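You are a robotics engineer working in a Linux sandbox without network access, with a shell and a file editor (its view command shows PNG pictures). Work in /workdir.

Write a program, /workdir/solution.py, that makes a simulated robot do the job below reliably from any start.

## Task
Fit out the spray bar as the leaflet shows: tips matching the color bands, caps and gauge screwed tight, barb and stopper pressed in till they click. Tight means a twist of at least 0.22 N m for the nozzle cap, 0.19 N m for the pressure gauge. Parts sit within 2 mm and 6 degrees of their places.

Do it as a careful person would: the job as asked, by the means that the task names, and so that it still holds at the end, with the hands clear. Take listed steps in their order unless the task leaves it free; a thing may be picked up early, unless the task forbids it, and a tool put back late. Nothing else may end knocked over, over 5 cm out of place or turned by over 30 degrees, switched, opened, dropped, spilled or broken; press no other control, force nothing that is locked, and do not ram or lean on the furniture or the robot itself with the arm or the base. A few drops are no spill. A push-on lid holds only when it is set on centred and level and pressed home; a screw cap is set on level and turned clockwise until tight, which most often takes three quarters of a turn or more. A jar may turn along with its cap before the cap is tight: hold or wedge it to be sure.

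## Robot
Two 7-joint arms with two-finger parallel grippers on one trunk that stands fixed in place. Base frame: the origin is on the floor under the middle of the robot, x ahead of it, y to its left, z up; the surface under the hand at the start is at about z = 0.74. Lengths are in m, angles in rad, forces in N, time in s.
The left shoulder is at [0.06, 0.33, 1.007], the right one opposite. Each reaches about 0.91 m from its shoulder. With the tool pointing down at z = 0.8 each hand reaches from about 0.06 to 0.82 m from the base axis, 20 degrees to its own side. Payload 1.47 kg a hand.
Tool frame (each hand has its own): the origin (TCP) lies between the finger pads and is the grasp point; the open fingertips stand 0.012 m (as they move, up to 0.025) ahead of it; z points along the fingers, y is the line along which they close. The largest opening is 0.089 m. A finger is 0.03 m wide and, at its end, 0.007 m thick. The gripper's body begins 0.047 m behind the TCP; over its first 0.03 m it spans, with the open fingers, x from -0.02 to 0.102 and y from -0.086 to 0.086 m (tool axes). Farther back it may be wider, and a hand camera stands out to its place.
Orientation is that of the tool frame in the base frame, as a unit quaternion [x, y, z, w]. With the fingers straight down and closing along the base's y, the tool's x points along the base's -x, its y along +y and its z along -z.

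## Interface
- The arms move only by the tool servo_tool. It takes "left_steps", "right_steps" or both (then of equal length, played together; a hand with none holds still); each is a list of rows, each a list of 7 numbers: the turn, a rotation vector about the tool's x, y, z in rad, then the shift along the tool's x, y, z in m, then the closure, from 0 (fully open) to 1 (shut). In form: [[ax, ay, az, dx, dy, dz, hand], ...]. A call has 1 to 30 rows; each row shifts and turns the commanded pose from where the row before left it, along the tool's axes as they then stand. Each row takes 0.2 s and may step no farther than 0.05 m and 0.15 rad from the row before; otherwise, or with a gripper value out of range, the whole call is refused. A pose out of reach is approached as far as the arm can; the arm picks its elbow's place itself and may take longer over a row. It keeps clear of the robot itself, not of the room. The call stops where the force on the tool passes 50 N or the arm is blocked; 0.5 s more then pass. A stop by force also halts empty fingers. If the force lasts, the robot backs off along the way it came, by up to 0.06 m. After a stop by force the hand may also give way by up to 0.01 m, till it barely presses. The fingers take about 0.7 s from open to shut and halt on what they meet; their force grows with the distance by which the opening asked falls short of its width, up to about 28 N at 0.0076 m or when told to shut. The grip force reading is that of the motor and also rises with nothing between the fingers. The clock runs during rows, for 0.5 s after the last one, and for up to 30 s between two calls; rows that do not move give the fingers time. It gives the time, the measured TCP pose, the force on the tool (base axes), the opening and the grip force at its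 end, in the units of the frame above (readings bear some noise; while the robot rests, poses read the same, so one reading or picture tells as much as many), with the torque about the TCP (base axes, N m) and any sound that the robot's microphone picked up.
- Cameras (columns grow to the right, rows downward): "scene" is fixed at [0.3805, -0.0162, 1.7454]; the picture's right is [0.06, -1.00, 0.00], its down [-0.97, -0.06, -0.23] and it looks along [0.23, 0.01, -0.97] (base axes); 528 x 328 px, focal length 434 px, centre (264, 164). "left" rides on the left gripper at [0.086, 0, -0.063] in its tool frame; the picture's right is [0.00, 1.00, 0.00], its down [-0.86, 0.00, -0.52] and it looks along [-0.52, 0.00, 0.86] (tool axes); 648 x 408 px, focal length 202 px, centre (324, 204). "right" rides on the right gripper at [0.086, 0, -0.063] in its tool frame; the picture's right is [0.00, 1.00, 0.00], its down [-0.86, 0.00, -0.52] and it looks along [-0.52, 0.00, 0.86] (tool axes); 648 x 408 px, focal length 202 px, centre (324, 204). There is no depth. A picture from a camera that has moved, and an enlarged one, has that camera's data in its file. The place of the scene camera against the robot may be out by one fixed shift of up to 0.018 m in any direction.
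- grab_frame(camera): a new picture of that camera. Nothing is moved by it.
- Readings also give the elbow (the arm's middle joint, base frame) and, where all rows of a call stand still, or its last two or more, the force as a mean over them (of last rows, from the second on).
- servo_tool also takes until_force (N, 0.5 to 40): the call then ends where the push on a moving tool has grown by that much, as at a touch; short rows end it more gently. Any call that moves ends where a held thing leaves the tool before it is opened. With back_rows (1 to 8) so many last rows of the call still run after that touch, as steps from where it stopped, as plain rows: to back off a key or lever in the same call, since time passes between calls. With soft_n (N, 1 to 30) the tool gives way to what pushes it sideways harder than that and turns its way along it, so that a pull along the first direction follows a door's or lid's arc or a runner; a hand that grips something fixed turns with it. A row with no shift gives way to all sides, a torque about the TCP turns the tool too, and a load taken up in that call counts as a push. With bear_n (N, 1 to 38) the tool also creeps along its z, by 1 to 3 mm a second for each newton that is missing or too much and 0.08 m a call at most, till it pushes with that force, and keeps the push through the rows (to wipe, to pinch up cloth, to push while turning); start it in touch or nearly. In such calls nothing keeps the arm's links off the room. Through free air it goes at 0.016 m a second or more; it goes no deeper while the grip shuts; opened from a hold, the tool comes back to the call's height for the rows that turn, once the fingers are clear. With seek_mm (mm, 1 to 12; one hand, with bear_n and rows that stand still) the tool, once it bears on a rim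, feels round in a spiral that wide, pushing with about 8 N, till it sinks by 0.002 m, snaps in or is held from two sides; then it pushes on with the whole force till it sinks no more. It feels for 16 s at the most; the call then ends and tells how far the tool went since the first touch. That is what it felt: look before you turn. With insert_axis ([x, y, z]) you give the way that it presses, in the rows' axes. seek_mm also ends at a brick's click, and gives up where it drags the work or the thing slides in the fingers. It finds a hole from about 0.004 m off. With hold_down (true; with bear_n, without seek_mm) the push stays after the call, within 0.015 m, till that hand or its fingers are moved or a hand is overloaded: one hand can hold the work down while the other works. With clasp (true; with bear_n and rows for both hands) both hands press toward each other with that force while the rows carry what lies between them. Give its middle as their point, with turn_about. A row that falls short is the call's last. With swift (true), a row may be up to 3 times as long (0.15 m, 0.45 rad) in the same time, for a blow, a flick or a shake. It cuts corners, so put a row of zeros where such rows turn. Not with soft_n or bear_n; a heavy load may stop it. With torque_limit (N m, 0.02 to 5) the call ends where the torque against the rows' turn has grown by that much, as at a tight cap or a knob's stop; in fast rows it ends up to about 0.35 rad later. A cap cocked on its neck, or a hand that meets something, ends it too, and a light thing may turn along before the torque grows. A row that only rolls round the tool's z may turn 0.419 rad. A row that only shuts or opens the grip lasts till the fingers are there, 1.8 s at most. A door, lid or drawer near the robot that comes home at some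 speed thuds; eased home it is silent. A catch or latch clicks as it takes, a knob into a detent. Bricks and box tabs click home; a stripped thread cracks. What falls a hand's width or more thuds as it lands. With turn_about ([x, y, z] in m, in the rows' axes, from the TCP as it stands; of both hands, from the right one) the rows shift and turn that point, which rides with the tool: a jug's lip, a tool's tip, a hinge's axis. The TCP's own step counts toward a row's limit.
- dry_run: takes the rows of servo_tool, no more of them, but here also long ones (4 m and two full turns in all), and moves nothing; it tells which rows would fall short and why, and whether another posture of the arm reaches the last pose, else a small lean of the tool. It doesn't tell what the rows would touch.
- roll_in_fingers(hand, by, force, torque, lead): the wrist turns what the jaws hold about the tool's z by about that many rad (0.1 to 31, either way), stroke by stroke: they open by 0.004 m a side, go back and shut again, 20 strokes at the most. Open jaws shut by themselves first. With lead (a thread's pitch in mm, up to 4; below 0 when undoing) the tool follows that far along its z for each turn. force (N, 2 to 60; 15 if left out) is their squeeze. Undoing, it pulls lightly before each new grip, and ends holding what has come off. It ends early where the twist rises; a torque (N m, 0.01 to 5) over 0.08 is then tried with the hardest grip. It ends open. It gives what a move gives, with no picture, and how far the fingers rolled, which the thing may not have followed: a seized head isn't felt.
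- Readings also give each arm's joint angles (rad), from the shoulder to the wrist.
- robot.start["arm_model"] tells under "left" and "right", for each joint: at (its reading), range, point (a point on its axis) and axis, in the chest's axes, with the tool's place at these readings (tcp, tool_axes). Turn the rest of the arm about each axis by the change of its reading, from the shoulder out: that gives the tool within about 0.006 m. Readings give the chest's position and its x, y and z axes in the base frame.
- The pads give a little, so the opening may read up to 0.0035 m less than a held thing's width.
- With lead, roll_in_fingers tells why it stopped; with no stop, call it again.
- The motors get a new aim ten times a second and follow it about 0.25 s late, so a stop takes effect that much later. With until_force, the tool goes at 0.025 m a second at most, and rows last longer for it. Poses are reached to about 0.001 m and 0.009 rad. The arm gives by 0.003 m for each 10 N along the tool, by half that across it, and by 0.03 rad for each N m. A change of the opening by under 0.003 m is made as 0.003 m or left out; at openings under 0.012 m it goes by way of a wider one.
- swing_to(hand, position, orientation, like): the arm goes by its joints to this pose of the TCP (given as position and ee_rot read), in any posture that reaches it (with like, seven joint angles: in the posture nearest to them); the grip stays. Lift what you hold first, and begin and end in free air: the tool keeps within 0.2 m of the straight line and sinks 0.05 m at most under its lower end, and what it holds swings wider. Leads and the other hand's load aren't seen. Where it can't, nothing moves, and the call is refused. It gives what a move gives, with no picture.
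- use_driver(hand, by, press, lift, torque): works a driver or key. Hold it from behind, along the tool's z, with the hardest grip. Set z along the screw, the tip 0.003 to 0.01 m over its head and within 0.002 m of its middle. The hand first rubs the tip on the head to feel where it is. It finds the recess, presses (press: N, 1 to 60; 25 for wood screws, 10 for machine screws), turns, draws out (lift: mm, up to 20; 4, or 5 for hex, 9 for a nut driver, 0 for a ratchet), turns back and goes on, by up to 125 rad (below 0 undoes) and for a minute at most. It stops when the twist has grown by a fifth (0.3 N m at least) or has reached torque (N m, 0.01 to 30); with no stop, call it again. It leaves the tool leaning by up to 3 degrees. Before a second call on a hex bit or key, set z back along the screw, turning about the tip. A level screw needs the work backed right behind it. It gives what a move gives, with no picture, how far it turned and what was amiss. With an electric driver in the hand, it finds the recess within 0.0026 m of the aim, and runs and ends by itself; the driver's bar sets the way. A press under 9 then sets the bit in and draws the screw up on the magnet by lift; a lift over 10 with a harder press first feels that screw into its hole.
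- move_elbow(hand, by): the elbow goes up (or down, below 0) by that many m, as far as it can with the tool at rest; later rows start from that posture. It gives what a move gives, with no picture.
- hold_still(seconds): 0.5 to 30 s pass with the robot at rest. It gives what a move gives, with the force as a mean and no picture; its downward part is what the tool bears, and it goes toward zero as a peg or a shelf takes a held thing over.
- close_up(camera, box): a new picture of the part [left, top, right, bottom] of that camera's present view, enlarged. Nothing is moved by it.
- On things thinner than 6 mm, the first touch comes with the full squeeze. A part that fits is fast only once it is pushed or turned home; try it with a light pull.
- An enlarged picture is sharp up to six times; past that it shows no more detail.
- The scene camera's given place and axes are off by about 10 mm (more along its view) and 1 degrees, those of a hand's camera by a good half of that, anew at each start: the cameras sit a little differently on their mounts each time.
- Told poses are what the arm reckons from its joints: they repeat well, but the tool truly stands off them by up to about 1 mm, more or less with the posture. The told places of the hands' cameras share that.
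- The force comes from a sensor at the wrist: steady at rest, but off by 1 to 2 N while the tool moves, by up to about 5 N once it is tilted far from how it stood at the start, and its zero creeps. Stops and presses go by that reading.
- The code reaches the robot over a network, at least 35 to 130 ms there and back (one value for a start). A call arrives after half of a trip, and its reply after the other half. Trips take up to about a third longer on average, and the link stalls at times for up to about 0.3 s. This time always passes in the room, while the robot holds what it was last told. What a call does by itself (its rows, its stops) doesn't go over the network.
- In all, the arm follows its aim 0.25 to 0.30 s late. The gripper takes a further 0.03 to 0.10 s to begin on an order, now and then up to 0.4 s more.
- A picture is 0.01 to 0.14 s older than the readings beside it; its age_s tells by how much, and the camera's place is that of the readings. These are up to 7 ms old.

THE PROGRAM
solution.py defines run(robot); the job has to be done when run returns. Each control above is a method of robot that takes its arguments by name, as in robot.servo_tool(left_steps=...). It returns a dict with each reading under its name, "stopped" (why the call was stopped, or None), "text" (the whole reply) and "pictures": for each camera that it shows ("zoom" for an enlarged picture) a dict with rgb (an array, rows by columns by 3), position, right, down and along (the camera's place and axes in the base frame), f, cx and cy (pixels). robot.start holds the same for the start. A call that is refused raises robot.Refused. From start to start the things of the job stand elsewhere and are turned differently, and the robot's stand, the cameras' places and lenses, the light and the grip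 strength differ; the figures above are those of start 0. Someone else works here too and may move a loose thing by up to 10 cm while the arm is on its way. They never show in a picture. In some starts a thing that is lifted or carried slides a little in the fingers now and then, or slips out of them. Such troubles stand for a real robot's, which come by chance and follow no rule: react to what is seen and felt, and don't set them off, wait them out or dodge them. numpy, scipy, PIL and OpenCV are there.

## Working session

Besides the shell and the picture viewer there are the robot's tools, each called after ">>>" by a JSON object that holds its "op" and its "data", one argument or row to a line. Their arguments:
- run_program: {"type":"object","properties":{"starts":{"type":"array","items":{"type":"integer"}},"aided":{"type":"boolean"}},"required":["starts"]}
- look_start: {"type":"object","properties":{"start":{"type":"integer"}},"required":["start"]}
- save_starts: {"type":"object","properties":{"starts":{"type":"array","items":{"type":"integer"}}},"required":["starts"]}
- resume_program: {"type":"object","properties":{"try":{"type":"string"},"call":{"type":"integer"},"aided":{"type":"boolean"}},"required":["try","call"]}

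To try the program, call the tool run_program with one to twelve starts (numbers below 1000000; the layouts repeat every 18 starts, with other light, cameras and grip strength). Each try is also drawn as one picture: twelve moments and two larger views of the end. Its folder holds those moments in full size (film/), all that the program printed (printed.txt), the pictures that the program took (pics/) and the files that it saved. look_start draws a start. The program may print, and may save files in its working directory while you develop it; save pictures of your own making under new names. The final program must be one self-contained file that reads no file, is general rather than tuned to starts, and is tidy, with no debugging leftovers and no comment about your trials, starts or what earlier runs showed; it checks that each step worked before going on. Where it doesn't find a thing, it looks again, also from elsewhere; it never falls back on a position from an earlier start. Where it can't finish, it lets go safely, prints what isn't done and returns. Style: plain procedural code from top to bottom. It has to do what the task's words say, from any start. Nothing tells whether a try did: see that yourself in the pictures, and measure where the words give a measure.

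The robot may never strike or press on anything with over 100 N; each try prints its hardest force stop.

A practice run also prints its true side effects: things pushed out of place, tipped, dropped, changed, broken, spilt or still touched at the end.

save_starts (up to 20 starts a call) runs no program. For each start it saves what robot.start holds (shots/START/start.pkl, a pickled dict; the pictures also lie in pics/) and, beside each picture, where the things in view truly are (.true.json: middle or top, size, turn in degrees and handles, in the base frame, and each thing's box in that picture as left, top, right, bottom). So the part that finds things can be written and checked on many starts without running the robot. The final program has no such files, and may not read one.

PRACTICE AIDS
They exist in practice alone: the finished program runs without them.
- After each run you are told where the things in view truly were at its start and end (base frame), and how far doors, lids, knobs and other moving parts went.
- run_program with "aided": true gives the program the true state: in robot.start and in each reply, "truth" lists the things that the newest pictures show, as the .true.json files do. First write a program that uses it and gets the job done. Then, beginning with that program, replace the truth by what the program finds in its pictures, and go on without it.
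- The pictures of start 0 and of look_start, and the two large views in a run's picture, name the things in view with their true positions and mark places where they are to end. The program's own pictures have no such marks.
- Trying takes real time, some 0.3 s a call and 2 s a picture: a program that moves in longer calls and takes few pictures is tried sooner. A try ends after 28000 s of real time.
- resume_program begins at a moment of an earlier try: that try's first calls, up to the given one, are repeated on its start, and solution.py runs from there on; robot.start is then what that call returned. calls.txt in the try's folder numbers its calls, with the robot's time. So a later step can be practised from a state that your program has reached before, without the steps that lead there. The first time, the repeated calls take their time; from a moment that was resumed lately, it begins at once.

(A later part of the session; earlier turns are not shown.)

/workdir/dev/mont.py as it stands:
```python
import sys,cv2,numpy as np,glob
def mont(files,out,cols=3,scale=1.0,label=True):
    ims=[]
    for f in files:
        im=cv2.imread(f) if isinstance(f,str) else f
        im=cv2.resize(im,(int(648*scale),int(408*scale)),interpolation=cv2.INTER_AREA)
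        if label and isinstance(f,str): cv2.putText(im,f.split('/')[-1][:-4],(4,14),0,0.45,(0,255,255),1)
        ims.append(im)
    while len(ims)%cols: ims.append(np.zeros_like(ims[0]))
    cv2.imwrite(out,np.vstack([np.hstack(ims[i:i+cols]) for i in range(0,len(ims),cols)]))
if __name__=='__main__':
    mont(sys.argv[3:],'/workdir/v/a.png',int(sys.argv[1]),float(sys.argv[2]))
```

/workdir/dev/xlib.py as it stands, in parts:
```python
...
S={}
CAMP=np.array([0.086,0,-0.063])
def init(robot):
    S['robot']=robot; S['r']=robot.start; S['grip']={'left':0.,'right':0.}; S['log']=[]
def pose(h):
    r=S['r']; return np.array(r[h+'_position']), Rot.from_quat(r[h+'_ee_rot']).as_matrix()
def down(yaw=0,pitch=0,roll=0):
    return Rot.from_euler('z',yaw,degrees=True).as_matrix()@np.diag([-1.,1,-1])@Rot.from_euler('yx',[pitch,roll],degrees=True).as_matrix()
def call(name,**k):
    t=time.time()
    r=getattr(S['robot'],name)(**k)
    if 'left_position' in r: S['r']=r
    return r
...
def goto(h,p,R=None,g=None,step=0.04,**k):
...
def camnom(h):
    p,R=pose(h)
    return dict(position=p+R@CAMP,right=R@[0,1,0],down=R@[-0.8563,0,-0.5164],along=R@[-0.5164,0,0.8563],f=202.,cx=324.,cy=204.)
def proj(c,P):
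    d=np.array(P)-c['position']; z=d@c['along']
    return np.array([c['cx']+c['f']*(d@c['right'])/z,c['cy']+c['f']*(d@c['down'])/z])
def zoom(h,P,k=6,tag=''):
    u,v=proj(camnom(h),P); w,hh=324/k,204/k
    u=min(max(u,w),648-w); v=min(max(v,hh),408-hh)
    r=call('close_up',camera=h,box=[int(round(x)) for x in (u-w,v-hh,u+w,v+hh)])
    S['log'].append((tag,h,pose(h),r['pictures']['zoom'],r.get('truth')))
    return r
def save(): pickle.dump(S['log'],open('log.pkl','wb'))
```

View /workdir/v/a.png

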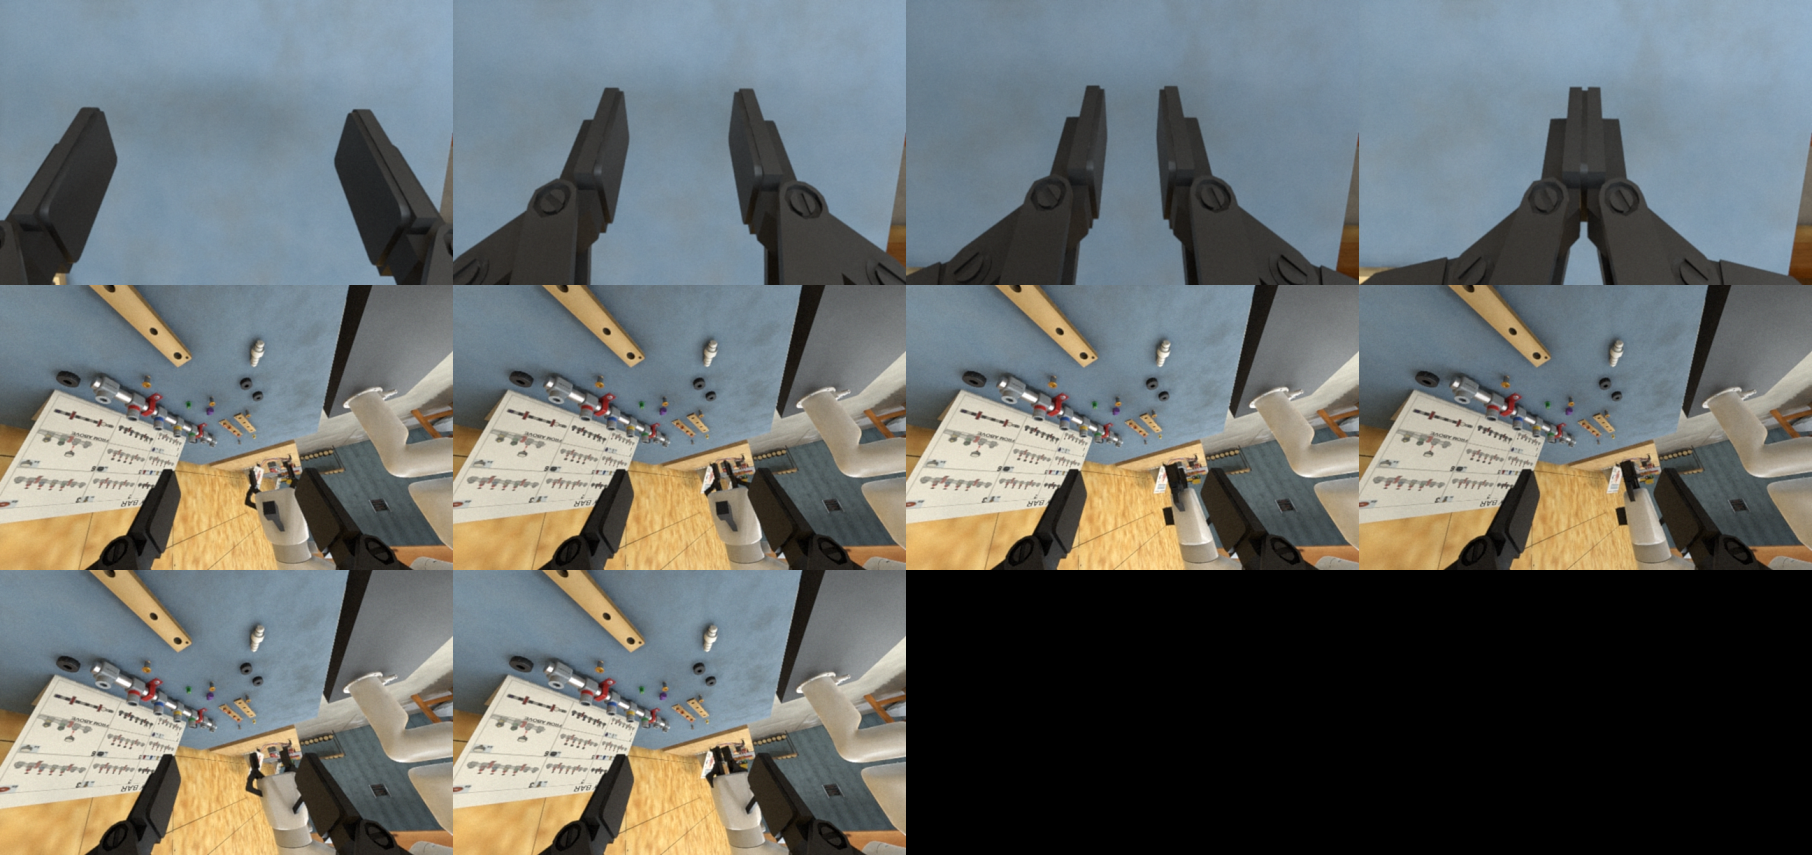

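```bash
cd /workdir; cat > dev/e4.py <<'E'
def snap(h,tag,box=None):
    r=call('close_up',camera=h,box=box) if box else call('grab_frame',camera=h)
    S['log'].append((tag,h,{k:v for k,v in S['r'].items() if k not in('pictures','text')},r['pictures']['zoom' if box else h]))
def grip(h,g):
    S['grip'][h]=g
    r=call('servo_tool',**{h+'_steps':[[0,0,0,0,0,0,g]]*2})
def run(robot):
    init(robot)
    goto('right',[0.35,-0.4,1.05],down())
    goto('left',[0.55,0.25,0.92],down(90,0)); goto('left',[0.65,0.2,0.90],down(170,30))
    out=[]
    def st(rows,**k):
        r=call('servo_tool',left_steps=rows,**k); out.append((rows,k,r['left_position'],r['left_ee_rot'],r['left_joint angles'],r['clock']))
    st([[0]*7])
    for i in range(20): st([[0,0,0,3e-4,0,0,0]])
    for i in range(20): st([[0,0,0,-3e-4,0,0,0]])
    rng=np.random.default_rng(0)
    for i in range(10):
        d=rng.normal(size=6)*[.02,.02,.02,.006,.006,.006]
        st([[*d,0]]); 
        Rm=Rot.from_rotvec(d[:3]).as_matrix()
        st([[*(-d[:3]),*(-Rm.T@d[3:]),0]])
    r=call('hold_still',seconds=3); out.append(([],{},r['left_position'],r['left_ee_rot'],r['left_joint angles'],r['clock']))
    for i in range(6): st([[0,0,0,0,0,1e-3,0]],until_force=3)
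    pickle.dump(out,open('q.pkl','wb'))
    C=np.array([0.50,0.12,0.93])
    goto('left',C,down(90,0))
    goto('right',[0.45,-0.25,1.02],down(-90,0))
    goto('right',[0.50,-0.06,0.88],down(-90,70))
    for yaw in (90,0):
      goto('left',C,down(yaw,0))
      for g in (0,0.75):
        grip('left',g); zoom('right',C+[0,0,0.05],1.5,'z')
    save()
E
cat dev/xlib.py dev/e4.py > solution.py
```

```text
(no output)
```

>>> {"op": "run_program", "data": {
  "starts": [9]
}}

```text
start 9: the program ran to its end; ended at 91 s after 84 calls; force stops 0; side effects: none; picture: runs/006_start9/film.png
truly, at the start (base frame, m): tip strainer middle [0.546, -0.047, 0.753], turned 143.0 degrees; tip gasket middle [0.59, 0.27, 0.757], turned -90.0 degrees; green spray tip middle [0.619, -0.069, 0.75], turned 53.0 degrees; tip strainer middle [0.48, 0.1, 0.753], turned -104.0 degrees; tip gasket middle [0.59, 0.22, 0.757], turned -90.0 degrees; yellow spray tip middle [0.536, 0.361, 0.75], turned -79.0 degrees; tip strainer middle [0.627, -0.206, 0.753], turned 100.0 degrees; tip gasket middle [0.588, 0.157, 0.753], turned -78.0 degrees; blue spray tip middle [0.4, -0.357, 0.75], turned -108.0 degrees; tip strainer middle [0.624, 0.356, 0.753], turned -111.0 degrees; tip gasket middle [0.59, 0.12, 0.757], turned -90.0 degrees; red spray tip middle [0.431, -0.307, 0.75], turned 128.0 degrees; nozzle cap middle [0.793, 0.169, 0.749], turned -136.0 degrees; nozzle cap middle [0.418, 0.033, 0.749], turned -7.0 degrees; nozzle cap middle [0.754, -0.299, 0.749], turned -146.0 degrees; nozzle cap middle [0.431, -0.044, 0.749], turned 32.0 degrees
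truly, at the end (base frame, m): tip strainer middle [0.546, -0.047, 0.753], turned 143.0 degrees; tip gasket middle [0.59, 0.27, 0.757], turned -90.0 degrees; green spray tip middle [0.619, -0.069, 0.75], turned 53.0 degrees; tip strainer middle [0.48, 0.1, 0.753], turned -104.0 degrees; tip gasket middle [0.59, 0.22, 0.757], turned -90.0 degrees; yellow spray tip middle [0.536, 0.361, 0.75], turned -79.0 degrees; tip strainer middle [0.627, -0.206, 0.753], turned 100.0 degrees; tip gasket middle [0.588, 0.157, 0.753], turned -78.0 degrees; tip strainer middle [0.624, 0.356, 0.753], turned -111.0 degrees; tip gasket middle [0.59, 0.12, 0.757], turned -90.0 degrees; red spray tip middle [0.431, -0.307, 0.75], turned 128.0 degrees; nozzle cap middle [0.793, 0.169, 0.749], turned -136.0 degrees; nozzle cap middle [0.418, 0.033, 0.749], turned -7.0 degrees; nozzle cap middle [0.754, -0.299, 0.749], turned -146.0 degrees; nozzle cap middle [0.431, -0.044, 0.749], turned 32.0 degrees; hose barb middle [0.377, -0.122, 0.752], turned 22.0 degrees
goto right [ 0.35 -0.4   1.05] err [ 0.4  0.2 -0.1] [0. 0. 0.] None t 2.7 F [-0.1, -0.1, -0.1] w 0.0887 []
goto left [0.55 0.25 0.92] err [0.2 0.5 0.6] [-0.08  0.24 -0.16] None t 5.7 F [-0.3, 0.2, 0.0] w 0.0887 []
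goto left [0.65 0.2  0.9 ] err [-0.7 -0.2 -1.1] [ 0.16 -0.12  0.5 ] None t 8.6 F [-0.1, 0.1, -0.5] w 0.0887 []
goto left [0.5  0.12 0.93] err [ 0.3 -0.5  0.1] [-0.16  0.    0.16] None t 73.5 F [-0.1, -0.2, 0.4] w 0.0887 []
goto right [ 0.45 -0.25  1.02] err [-0.2 -0.1  0.5] [ 0.24 -0.08 -0.16] None t 77.4 F [-0.2, -0.1, 0.1] w 0.0887 []
goto right [ 0.5  -0.06  0.88] err [ 1.4 -0.5 -0.5] [-0.14 -0.1   0.2 ] None t 80.1 F [-2.4, 0.7, -0.1] w 0.0887 []
goto left [0.5  0.12 0.93] err [-0.1  0.   0. ] [ 0.16 -0.32 -0.  ] None t 80.9 F [-0.2, 0.1, 0.0] w 0.0887 []
goto left [0.5  0.12 0.93] err [-0.1 -0.1 -0.4] [ 0.   -0.23  0.11] None t 87.2 F [-0.4, -0.2, 0.5] w 0.0217 []
```

```bash
cd /workdir; d=$(ls -d runs/* | tail -1); python3 - <<E
import sys,glob,cv2,pickle,numpy as np
sys.path.insert(0,'dev')
from mont import mont
np.set_printoptions(suppress=True,linewidth=200)
Q=pickle.load(open('$d/q.pkl','rb'))
q0=np.array(Q[0][4]);p0=np.array(Q[0][2]); print(q0)
last=None
for i,(rows,k,p,r,q,t) in enumerate(Q):
    s=(tuple(((np.array(q)-q0)*1000).round().astype(int)))
    if (i>40 and i%2==0) or i>60 or (i<=40 and s!=last): print(i,((np.array(p)-p0)*1000).round(1),np.array(s))
    last=s
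L=pickle.load(open('$d/log.pkl','rb'))
ims=[l[3]['rgb'][...,::-1].copy() for l in L]
mont(ims,'v/a.png',2,1)
E
```

```text
[ 0.702  0.298 -0.468  2.129  0.332  0.236 -0.199]
0 [0. 0. 0.] [0 0 0 0 0 0 0]
4 [ 1.5 -0.1  0.1] [-4  4  2 -7  3  1 -2]
5 [ 1.3 -0.1  0. ] [-4  4  2 -7  1  1 -2]
8 [ 1.5 -0.2  1.1] [-2  2  0 -7  0  3  0]
10 [ 2.1 -0.9  1.2] [ -2   6   0 -10   0   5   2]
11 [3.  0.1 1.2] [ -6   7   2 -12   1   5  -2]
14 [ 3.9 -1.1  2.3] [ -4   7   0 -17   0   8   2]
17 [ 4.2 -0.1  2. ] [ -7   9   2 -19   1  10  -2]
19 [ 4.9 -1.   2.1] [ -7  11   4 -22   1  12  -2]
23 [ 4.3 -0.3  2.3] [ -7   9   2 -19   1  10  -2]
26 [ 3.7 -0.9  2.2] [ -4   7   0 -17  -2   8   2]
27 [2.9 0.  1.1] [ -6   6   4 -12   1   5  -2]
28 [ 3.  -0.1  1.3] [ -6   6   2 -14   1   5  -2]
29 [ 2.9 -0.1  1.2] [ -6   6   2 -12   1   5  -2]
32 [ 1.3 -0.3  1.1] [-2  2  0 -7 -2  3  2]
33 [ 1.6 -0.2  0.4] [-4  4  2 -7  0  1  0]
34 [ 1.5 -0.2  0.3] [-4  4  4 -7  0  1  0]
37 [0.7 0.5 0.3] [-6  2  2 -3  0  0 -2]
39 [ 0.1 -0.1 -0.8] [-4  2  4  0  0 -4  0]
40 [ 0.1  0.2 -0.6] [-4  2  4  0  0 -2  0]
42 [ 0.   0.5 -0.5] [-6  0  4  0  0 -4 -2]
44 [-0.2  0.2 -0.7] [  5   2  -7   0 -16   0  21]
46 [-0.5  0.9 -0.6] [-11  -3  11   7  -6 -13   9]
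48 [-0.5  0.  -0.8] [ -7   0   7   2 -16  -2  19]
50 [-0.1  0.3 -0.8] [ -9   0   7   0 -20   0  19]
52 [-0.4  0.3 -0.6] [ -9  -1   7   2 -21  -2  23]
54 [-0.1 -0.2 -0.6] [-14  -1  12   0 -23  -2  24]
56 [-0.6  0.  -0.7] [-20  -1  18   0 -28   0  26]
58 [-0.5  0.  -0.4] [-23  -3  21   2 -34  -2  30]
60 [0.  1.2 0.1] [-25  -5  23   4 -37  -4  31]
61 [-0.2  0.3  0.1] [-27  -5  25   2 -35  -4  31]
62 [-0.2  0.2 -1. ] [-28  -3  26   4 -34  -7  30]
63 [ 1.4  0.3 -2.1] [-34   4  32  -1 -28  -7  26]
64 [ 1.1  0.3 -3.1] [-35   6  33  -1 -25 -11  23]
65 [ 1.8 -0.3 -3.3] [-35   7  35  -5 -25  -9  24]
66 [ 2.4  0.5 -4.5] [-41  11  39  -7 -21 -11  19]
67 [ 2.4  0.5 -5.5] [-42  13  42  -7 -18 -13  17]
```

View /workdir/v/a.png

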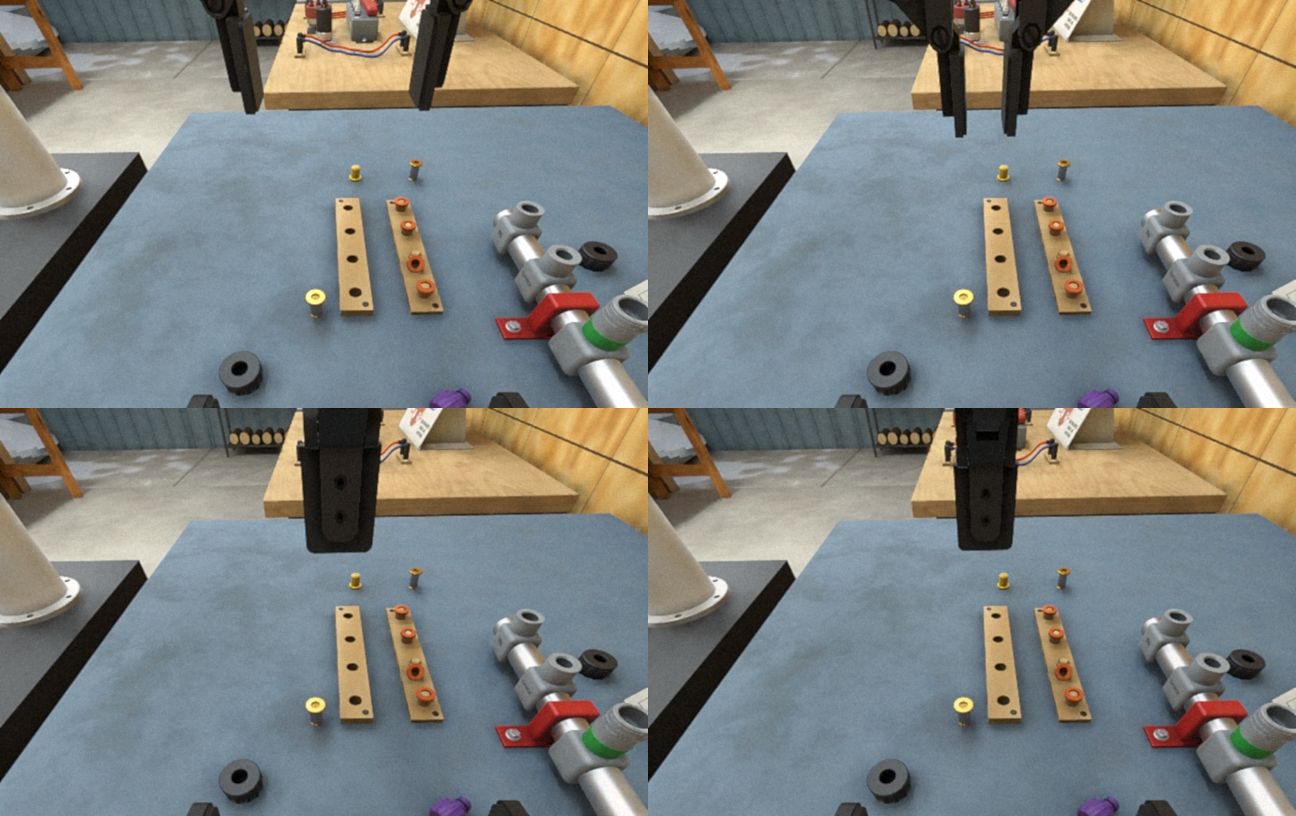

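```bash
cd /workdir; cat >> dev/xlib.py <<'E'
def snap(h,tag,box=None):
    r=call('close_up',camera=h,box=box) if box else call('grab_frame',camera=h)
    S['log'].append((tag,h,{k:v for k,v in S['r'].items() if k not in('pictures','text')},r['pictures']['zoom' if box else h],r.get('truth')))
def grip(h,g):
    S['grip'][h]=g
    return call('servo_tool',**{h+'_steps':[[0,0,0,0,0,0,g]]*2})
def zoom(h,P,k=6,tag=''):
    u,v=proj(camnom(h),P); w,hh=324/k,204/k
    u=min(max(u,w),648-w); v=min(max(v,hh),408-hh)
    snap(h,tag,[int(round(x)) for x in (u-w,v-hh,u+w,v+hh)])
def up(az,tilt): return down(180+az,tilt)
def look(h,P,az,elev,dist,k,tag,tilt):
    P=np.array(P)
    d=Rot.from_euler('z',az,degrees=True).apply([np.sin(np.radians(elev)),0,-np.cos(np.radians(elev))])
    R=up(az,tilt); goto(h,P-dist*d-R@CAMP,R); zoom(h,P,k,tag)
E
cat > dev/e5.py <<'E'
import builtins
def run(robot):
    init(robot)
    global print
    print=lambda *a,**k: None
    goto('right',[0.35,-0.4,1.05],down())
    goto('left',[0.40,0.40,0.95],down(90,0)); goto('left',[0.42,0.45,0.86],up(0,0))
    for g in (0,0.62,0.8,1):
        grip('left',g); snap('left','fing',[180,200,468,380])
        w=S['r']['left_gripper_width']; p,R=pose('left')
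        for s in (-1,1): zoom('left',p+R@[0,s*(w/2+.002),0.008],4,'fing4')
    grip('left',0)
    goto('left',[0.5,0.3,0.95],up(0,10))
    for P,tag in (([0.70,0.0,0.81],'yellow'),([0.70,0.075,0.81],'green'),([0.70,0.15,0.80],'gport'),([0.70,0.215,0.80],'in')):
        for az,elev,tilt in ((-20,5,30),(-20,55,60),(-70,35,45),(30,35,45)):
            look('left',P,az,elev,0.17,5,tag,tilt)
    goto('left',[0.55,0.1,0.95],up(0,20))
    for P,tag in (([0.48,0.1,0.753],'strainer'),([0.588,0.157,0.753],'gasket'),([0.536,0.361,0.75],'tip'),([0.418,0.033,0.749],'cap'),([0.377,-0.122,0.752],'barb')):
        for az,elev,tilt in ((-20,3,25),(-60,60,62),(10,55,60)):
            look('left',P,az,elev,0.19,6,tag,tilt)
        goto('left',pose('left')[0]+[0,0,0.05])
    C=np.array([0.50,0.12,0.93])
    goto('left',C,up(-90,0))
    goto('right',[0.45,-0.25,1.02],down(-90,0))
    goto('right',[0.50,-0.04,0.87],down(-90,100))
    for az in (-90,0,-45):
      goto('left',C,up(az,0))
      for g in (0,0.75):
        grip('left',g); snap('right','body'); zoom('right',C+[0,0,0.0],3,'tipside')
    save()
E
cat dev/xlib.py dev/e5.py > solution.py
```

```text
(no output)
```

>>> {"op": "run_program", "data": {
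  "starts": [9],
  "aided": true
}}

```text
start 9: the program ran to its end; ended at 126 s after 113 calls; force stops 4, the hardest at 58 N; side effects: none; picture: runs/007_start9/film.png
truly, at the start (base frame, m): tip strainer middle [0.546, -0.047, 0.753], turned 143.0 degrees; tip gasket middle [0.59, 0.27, 0.757], turned -90.0 degrees; green spray tip middle [0.619, -0.069, 0.75], turned 53.0 degrees; tip strainer middle [0.48, 0.1, 0.753], turned -104.0 degrees; tip gasket middle [0.59, 0.22, 0.757], turned -90.0 degrees; yellow spray tip middle [0.536, 0.361, 0.75], turned -79.0 degrees; tip strainer middle [0.627, -0.206, 0.753], turned 100.0 degrees; tip gasket middle [0.588, 0.157, 0.753], turned -78.0 degrees; blue spray tip middle [0.4, -0.357, 0.75], turned -108.0 degrees; tip strainer middle [0.624, 0.356, 0.753], turned -111.0 degrees; tip gasket middle [0.59, 0.12, 0.757], turned -90.0 degrees; red spray tip middle [0.431, -0.307, 0.75], turned 128.0 degrees; nozzle cap middle [0.793, 0.169, 0.749], turned -136.0 degrees; nozzle cap middle [0.418, 0.033, 0.749], turned -7.0 degrees; nozzle cap middle [0.754, -0.299, 0.749], turned -146.0 degrees; nozzle cap middle [0.431, -0.044, 0.749], turned 32.0 degrees
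truly, at the end (base frame, m): tip strainer middle [0.546, -0.047, 0.753], turned 143.0 degrees; tip gasket middle [0.59, 0.27, 0.757], turned -90.0 degrees; green spray tip middle [0.619, -0.069, 0.75], turned 53.0 degrees; tip strainer middle [0.48, 0.1, 0.753], turned -104.0 degrees; tip gasket middle [0.59, 0.22, 0.757], turned -90.0 degrees; yellow spray tip middle [0.536, 0.361, 0.75], turned -79.0 degrees; tip strainer middle [0.627, -0.206, 0.753], turned 100.0 degrees; tip gasket middle [0.588, 0.157, 0.753], turned -78.0 degrees; tip strainer middle [0.624, 0.356, 0.753], turned -111.0 degrees; tip gasket middle [0.59, 0.12, 0.757], turned -90.0 degrees; red spray tip middle [0.431, -0.307, 0.75], turned 128.0 degrees; nozzle cap middle [0.793, 0.169, 0.749], turned -136.0 degrees; nozzle cap middle [0.418, 0.033, 0.749], turned -7.0 degrees; nozzle cap middle [0.754, -0.299, 0.749], turned -146.0 degrees; nozzle cap middle [0.431, -0.044, 0.749], turned 32.0 degrees; hose barb middle [0.377, -0.122, 0.752], turned 22.0 degrees
```

```bash
cd /workdir; d=$(ls -d runs/* | tail -1); echo $d; python3 - <<E
import sys,glob,cv2,pickle,numpy as np
sys.path.insert(0,'dev')
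from mont import mont
L=pickle.load(open('$d/log.pkl','rb'))
seen={}
for l in L:
    for t in l[4] or []:
        if t['name'] not in seen: seen[t['name']]=t; print(t)
ims=[l[3]['rgb'][...,::-1].copy() for l in L]
g=lambda im:(255*(im/255.)**0.5).astype('u1')
mont([g(ims[i]) for i in (1,2,4,7)]+[g(ims[i]) for i in (43,44,46,47,48,50)],'v/a.png',3,1)
mont(ims[12:16]+ims[20:43],'v/b.png',5,0.6)
E
```

```text
runs/007_start9
{'name': 'tip strainer', 'centre': [0.546, -0.047, 0.753], 'size': [0.019, 0.019, 0.027], 'yaw': 143.0, 'tilt': 0, 'foot_top_z': [0.74, 0.767]}
{'name': 'tip gasket', 'centre': [0.59, 0.27, 0.757], 'size': [0.019, 0.018, 0.004], 'yaw': -90.0, 'tilt': 0, 'foot_top_z': [0.755, 0.759]}
{'name': 'green spray tip', 'centre': [0.619, -0.069, 0.75], 'size': [0.019, 0.019, 0.02], 'yaw': 53.0, 'tilt': 0, 'foot_top_z': [0.74, 0.76]}
{'name': 'yellow spray tip', 'centre': [0.536, 0.361, 0.75], 'size': [0.019, 0.019, 0.02], 'yaw': -79.0, 'tilt': 0, 'foot_top_z': [0.74, 0.76]}
{'name': 'blue spray tip', 'centre': [0.4, -0.357, 0.75], 'size': [0.019, 0.019, 0.02], 'yaw': -108.0, 'tilt': 0, 'foot_top_z': [0.74, 0.76]}
{'name': 'red spray tip', 'centre': [0.431, -0.307, 0.75], 'size': [0.019, 0.019, 0.02], 'yaw': 128.0, 'tilt': 0, 'foot_top_z': [0.74, 0.76]}
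{'name': 'nozzle cap', 'centre': [0.793, 0.169, 0.749], 'size': [0.034, 0.034, 0.017], 'yaw': -136.0, 'tilt': 0, 'foot_top_z': [0.74, 0.757]}
{'name': 'hose barb', 'centre': [0.377, -0.122, 0.752], 'size': [0.026, 0.026, 0.058], 'yaw': 22.0, 'tilt': 97, 'foot_top_z': [0.735, 0.77]}
```

View /workdir/v/a.png

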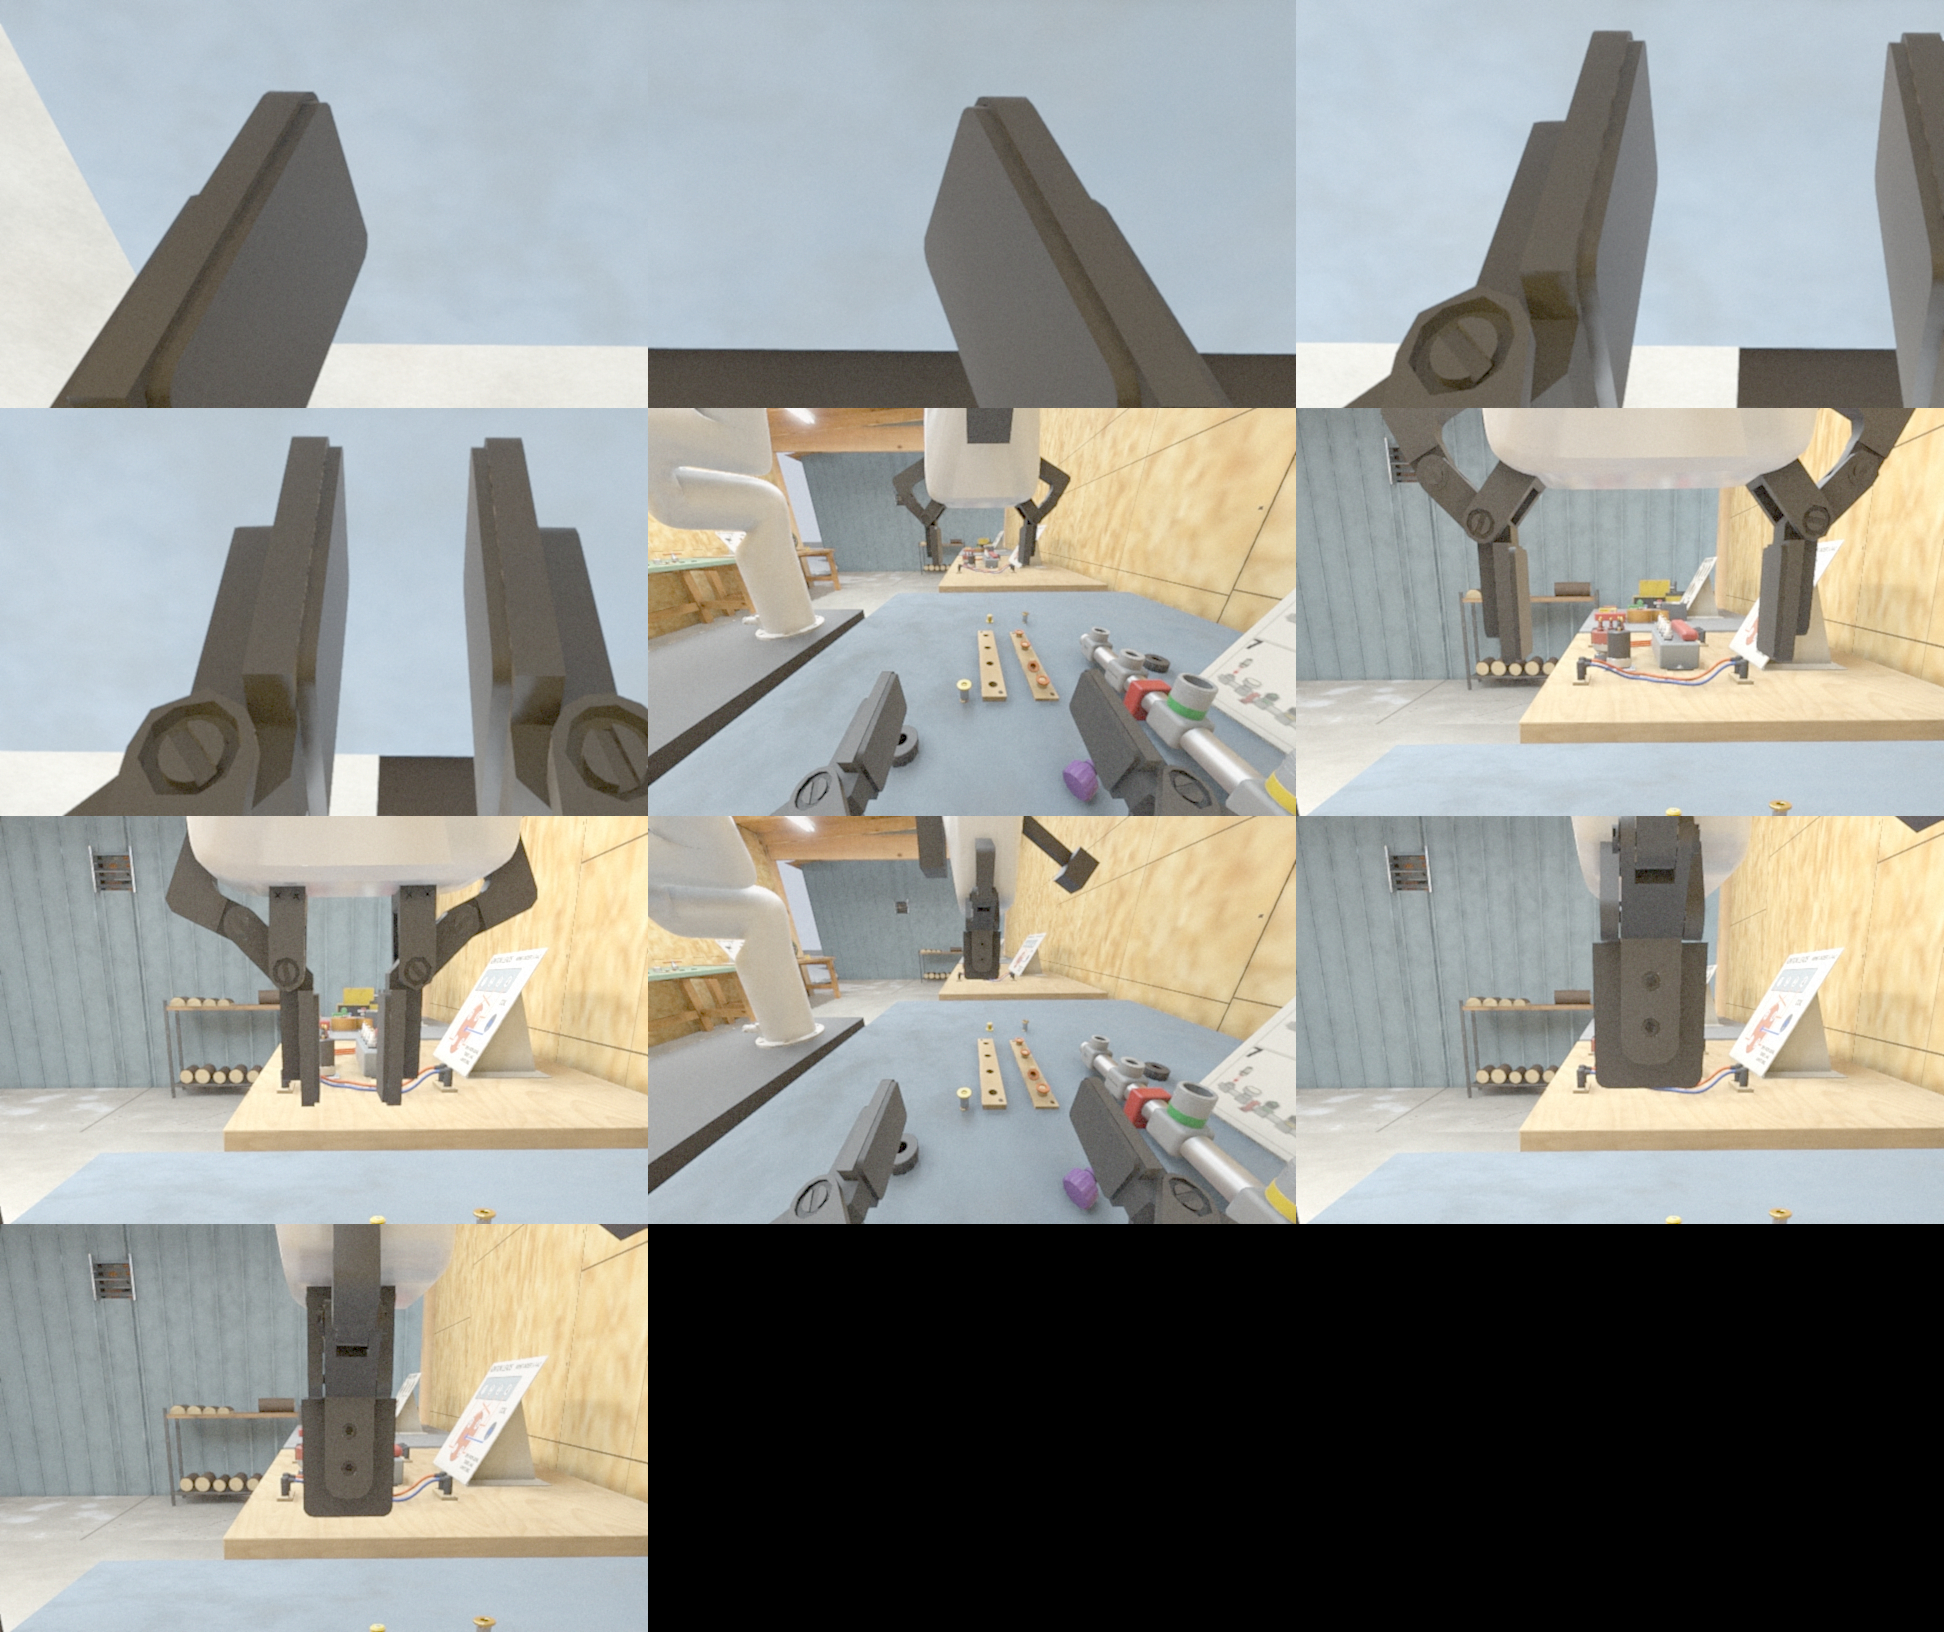

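View /workdir/v/b.png

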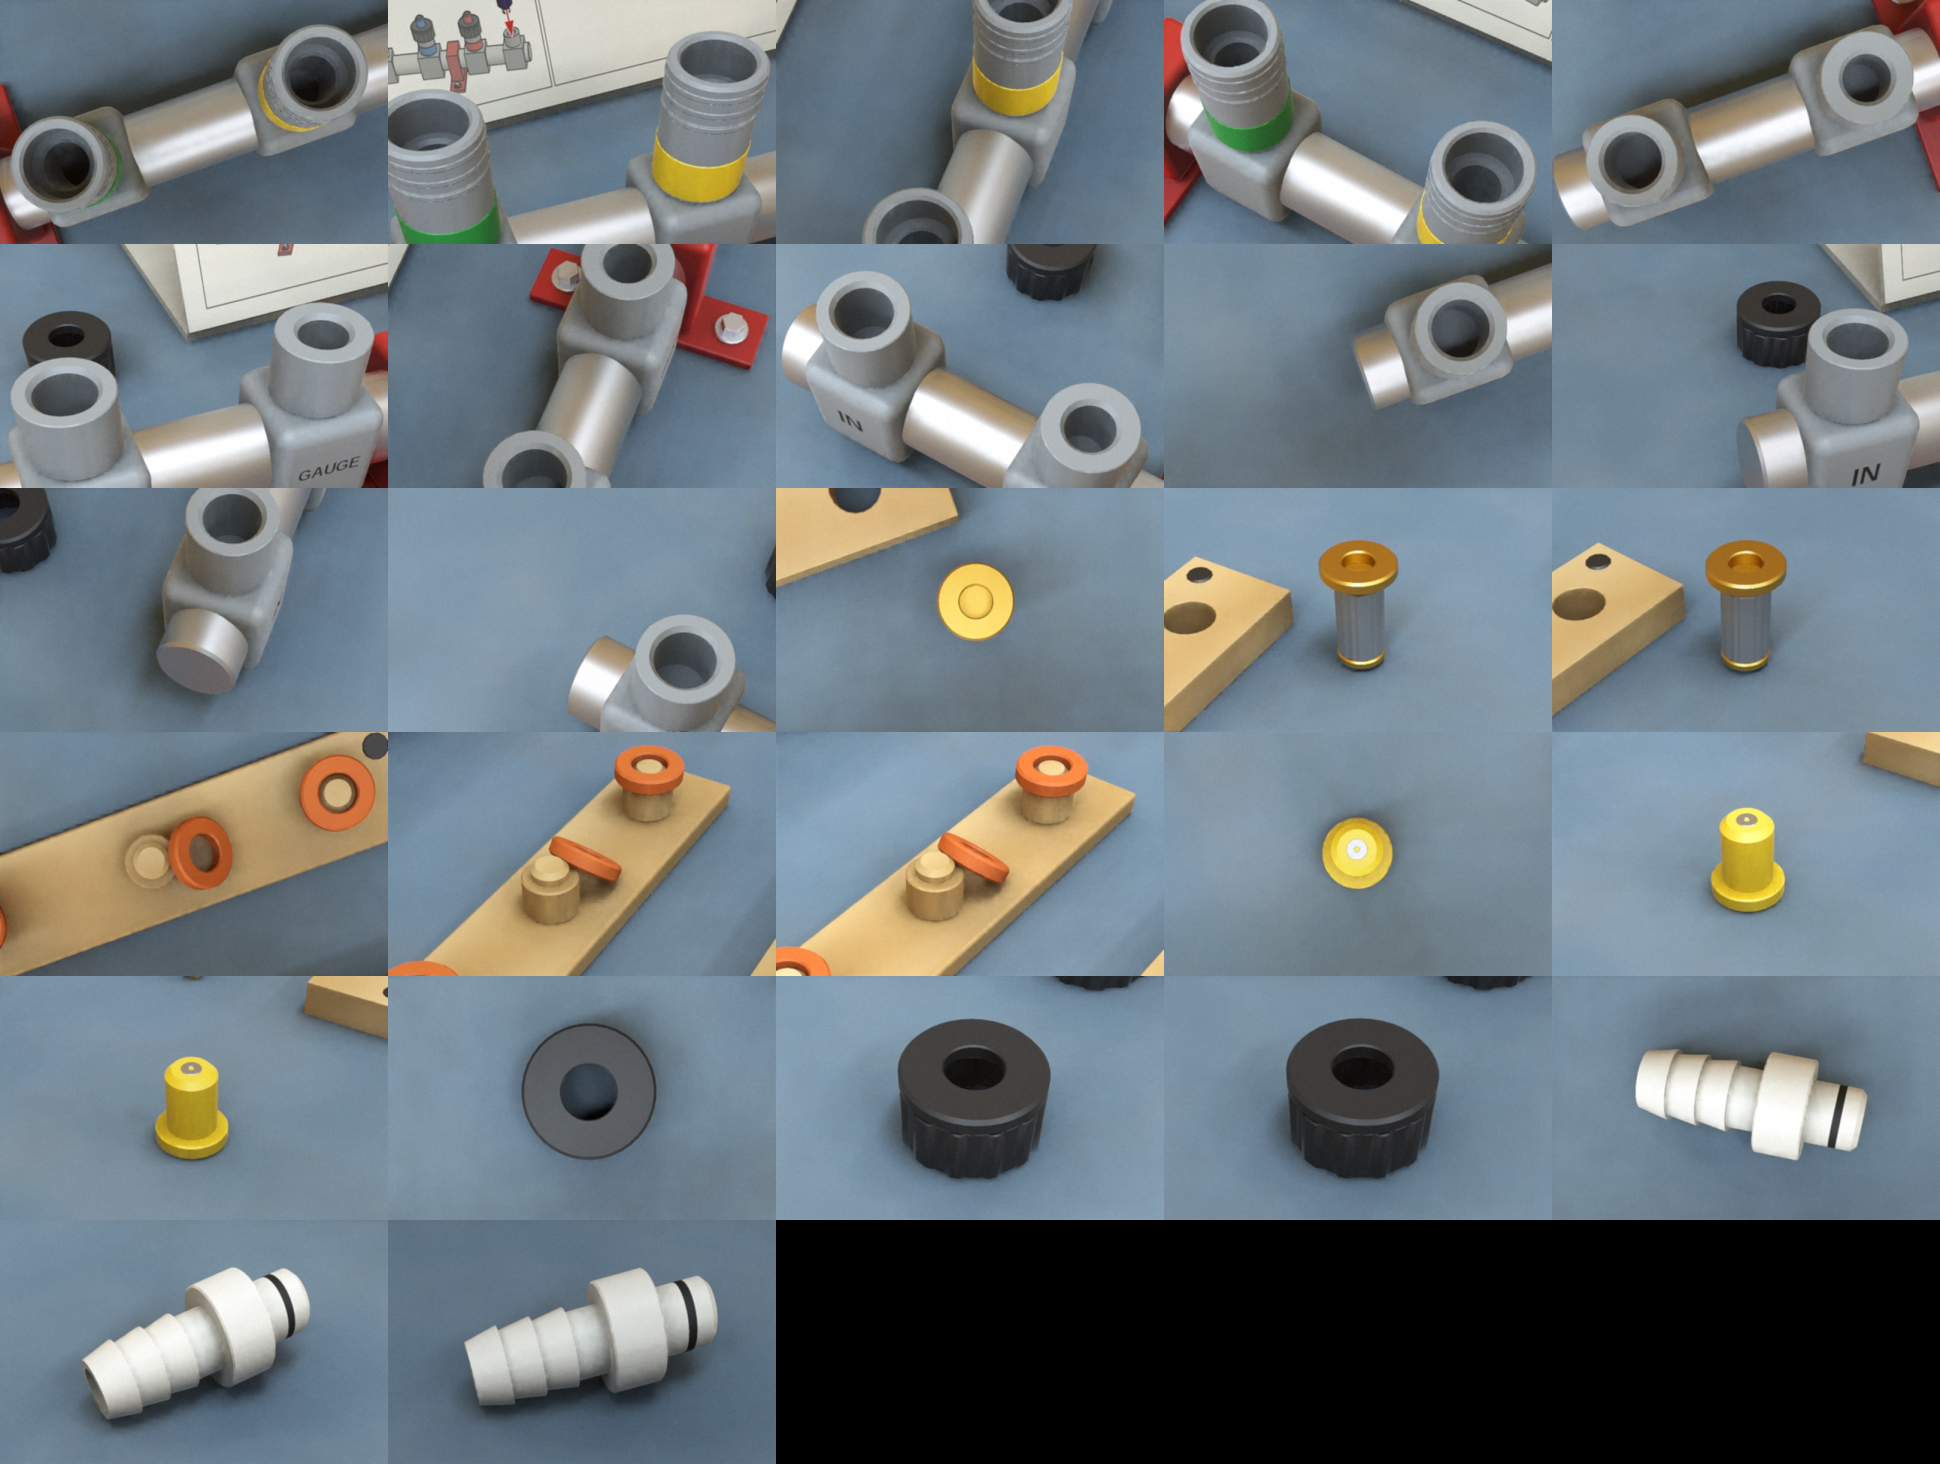

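```bash
cd /workdir; cat > dev/off.py <<'E'
import numpy as np,cv2,pickle
from scipy.spatial.transform import Rotation as Rot
from scipy.optimize import least_squares
from scipy.ndimage import map_coordinates, gaussian_filter, gaussian_filter1d
np.set_printoptions(suppress=True,linewidth=200,precision=4)
def axes(p): 
    A=np.stack([p['right'],p['down'],p['along']],1); u,_,v=np.linalg.svd(A); return u@v
def proj(C,A,p,P):
    d=(P-C)@A; return np.stack([p['cx']+p['f']*d[...,0]/d[...,2],p['cy']+p['f']*d[...,1]/d[...,2]],-1)
def steps(img,uv,n,reach,sign=1,sig=1.0):
    s=np.arange(-reach-3,reach+3.01,0.5)
    xy=uv[:,None]+s[None,:,None]*n[:,None]-0.5
    pr=map_coordinates(img,[xy[...,1],xy[...,0]],order=1,mode='nearest')
    g=gaussian_filter1d(pr,sig*2,axis=1,order=1)*2
    g=g*sign if np.any(sign) else np.abs(g)
    g=g[:,5:-5]; s=s[5:-5]
    k=np.clip(g[:,1:-1].argmax(1)+1,1,len(s)-2); i=np.arange(len(k))
    a,b,c=g[i,k-1],g[i,k],g[i,k+1]
    off=s[k]+0.5*np.clip(0.5*(a-c)/np.minimum(a-2*b+c,-1e-9),-1,1)
    ok=(b>=a)&(b>=c)&(uv[:,0]>reach+3)&(uv[:,0]<img.shape[1]-reach-3)&(uv[:,1]>reach+3)&(uv[:,1]<img.shape[0]-reach-3)
    return off,b*ok
def zt(w): return 0.059098+np.sqrt(0.055**2-(w/2+0.026003-0.035)**2)+0.061-0.15
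E
cat > dev/f1.py <<'E'
import sys; sys.path.insert(0,'dev')
from off import *
L=pickle.load(open('runs/007_start9/log.pkl','rb'))
M=[];C=[]
for l in L:
    h=l[1]; R=Rot.from_quat(l[2][h+'_ee_rot']).as_matrix(); M.append(R.T@axes(l[3])); C.append(R.T@(l[3]['position']-l[2][h+'_position']))
print(np.mean(M,0),np.mean(C,0)*1000,np.std(C,0)*1000)
# spread of finger places between starts
ims=[]
for i in range(18):
    s=pickle.load(open(f'shots/{i}/start.pkl','rb'))
    for h in ('left','right'):
        g=s['pictures'][h]['rgb'].astype('f4').max(2); ims.append((g<50).astype('f4'))
cv2.imwrite('v/a.png',cv2.resize((np.mean(ims,0)*255).astype('u1')[200:],None,fx=1.5,fy=1.5))
E
python3 dev/f1.py
```

```text
[[ 0.0002 -0.8554 -0.518 ]
 [ 1.     -0.0002  0.0009]
 [-0.0009 -0.518   0.8554]] [ 85.693   -0.11   -62.9289] [0.2735 0.6063 0.341 ]
```

View /workdir/v/a.png

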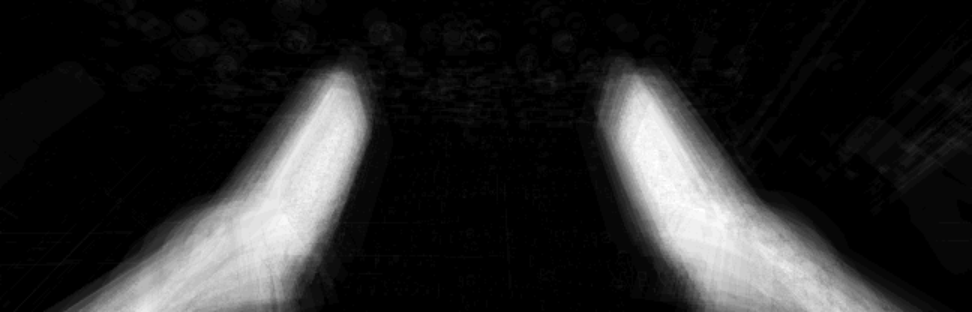

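```bash
cd /workdir; cat > dev/f1.py <<'E'
import sys; sys.path.insert(0,'dev')
from off import *
L=pickle.load(open('runs/007_start9/log.pkl','rb'))
for l in L[::3]:
    h=l[1]; R=Rot.from_quat(l[2][h+'_ee_rot']).as_matrix(); M=R.T@axes(l[3]); C=R.T@(l[3]['position']-l[2][h+'_position'])
    print(l[0],h,(C*1000).round(1),np.degrees(Rot.from_matrix(M@np.array([[0,1,0],[-.8554,0,-.518],[-.518,0,.8554]])).as_rotvec()).round(2),l[3]['f'],l[3]['age_s'])
for h in ('left','right'):
  C=[];M=[]
  for i in range(18):
    s=pickle.load(open(f'shots/{i}/start.pkl','rb'));p=s['pictures'][h]
    R=Rot.from_quat(s[h+'_ee_rot']).as_matrix(); M.append(R.T@axes(p)); C.append(R.T@(p['position']-s[h+'_position']))
  print(np.mean(C,0)*1000,np.std(C,0)*1000,np.mean(M,0).ravel(),np.std(M,0).max())
E
python3 dev/f1.py
```

```text
fing left [ 85.9  -0.7 -62.7] [-0.03 -0.07 -0.07] 454.6 0.026
fing left [ 85.9  -0.6 -62.6] [-0.03 -0.07 -0.07] 454.6 0.033
fing left [ 85.9  -0.6 -62.6] [-0.03 -0.07 -0.07] 454.6 0.028
fing left [ 85.9  -0.6 -62.6] [-0.03 -0.07 -0.07] 454.6 0.046
yellow left [ 85.2  -0.2 -62.5] [-0.08 -0.02  0.03] 1005.3 0.042
yellow left [ 85.9   0.  -62.9] [-0.08 -0.03  0.09] 1005.3 0.045
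green left [ 85.6   0.3 -62.9] [-0.    0.08  0.03] 1007.1 0.032
gport left [ 85.4  -0.4 -62.9] [ 0.03 -0.03 -0.07] 1014.9 0.037
in left [ 85.9  -0.4 -62.6] [-0.01 -0.01 -0.01] 1005.3 0.013
in left [ 85.4  -0.1 -63.8] [-0.01  0.09  0.06] 1005.3 0.043
strainer left [ 85.3   0.1 -63.5] [-0.06  0.19  0.09] 1212.2 0.03
gasket left [ 85.6  -0.8 -63.7] [-0.02 -0.07 -0.21] 1212.2 0.024
tip left [ 85.3   0.5 -63.1] [-0.13  0.17  0.02] 1212.2 0.036
cap left [ 85.3  -0.2 -63.1] [-0.01  0.08 -0.12] 1212.2 0.018
barb left [ 85.5  -1.5 -63.2] [-0.06 -0.   -0.36] 1212.2 0.026
body right [ 85.9   0.8 -63. ] [-0.06  0.    0.1 ] 202.0 0.025
tipside right [ 85.9   0.8 -63. ] [-0.06  0.01  0.1 ] 606.1 0.022
body right [ 85.9   0.8 -63. ] [-0.06  0.    0.1 ] 202.0 0.024
tipside right [ 85.9   0.8 -63. ] [-0.06  0.01  0.1 ] 606.1 0.028
[ 86.0197   0.0848 -62.3749] [0.6083 0.3735 1.0022] [-0.0001 -0.8561 -0.5169  1.      0.     -0.0003  0.0003 -0.5169  0.8561] 0.0010298796883556572
[ 86.2626  -0.0191 -62.8785] [0.8068 0.5042 0.3708] [-0.0001 -0.856  -0.517   1.      0.0001 -0.0003  0.0003 -0.517   0.856 ] 0.0008753221854992092
```

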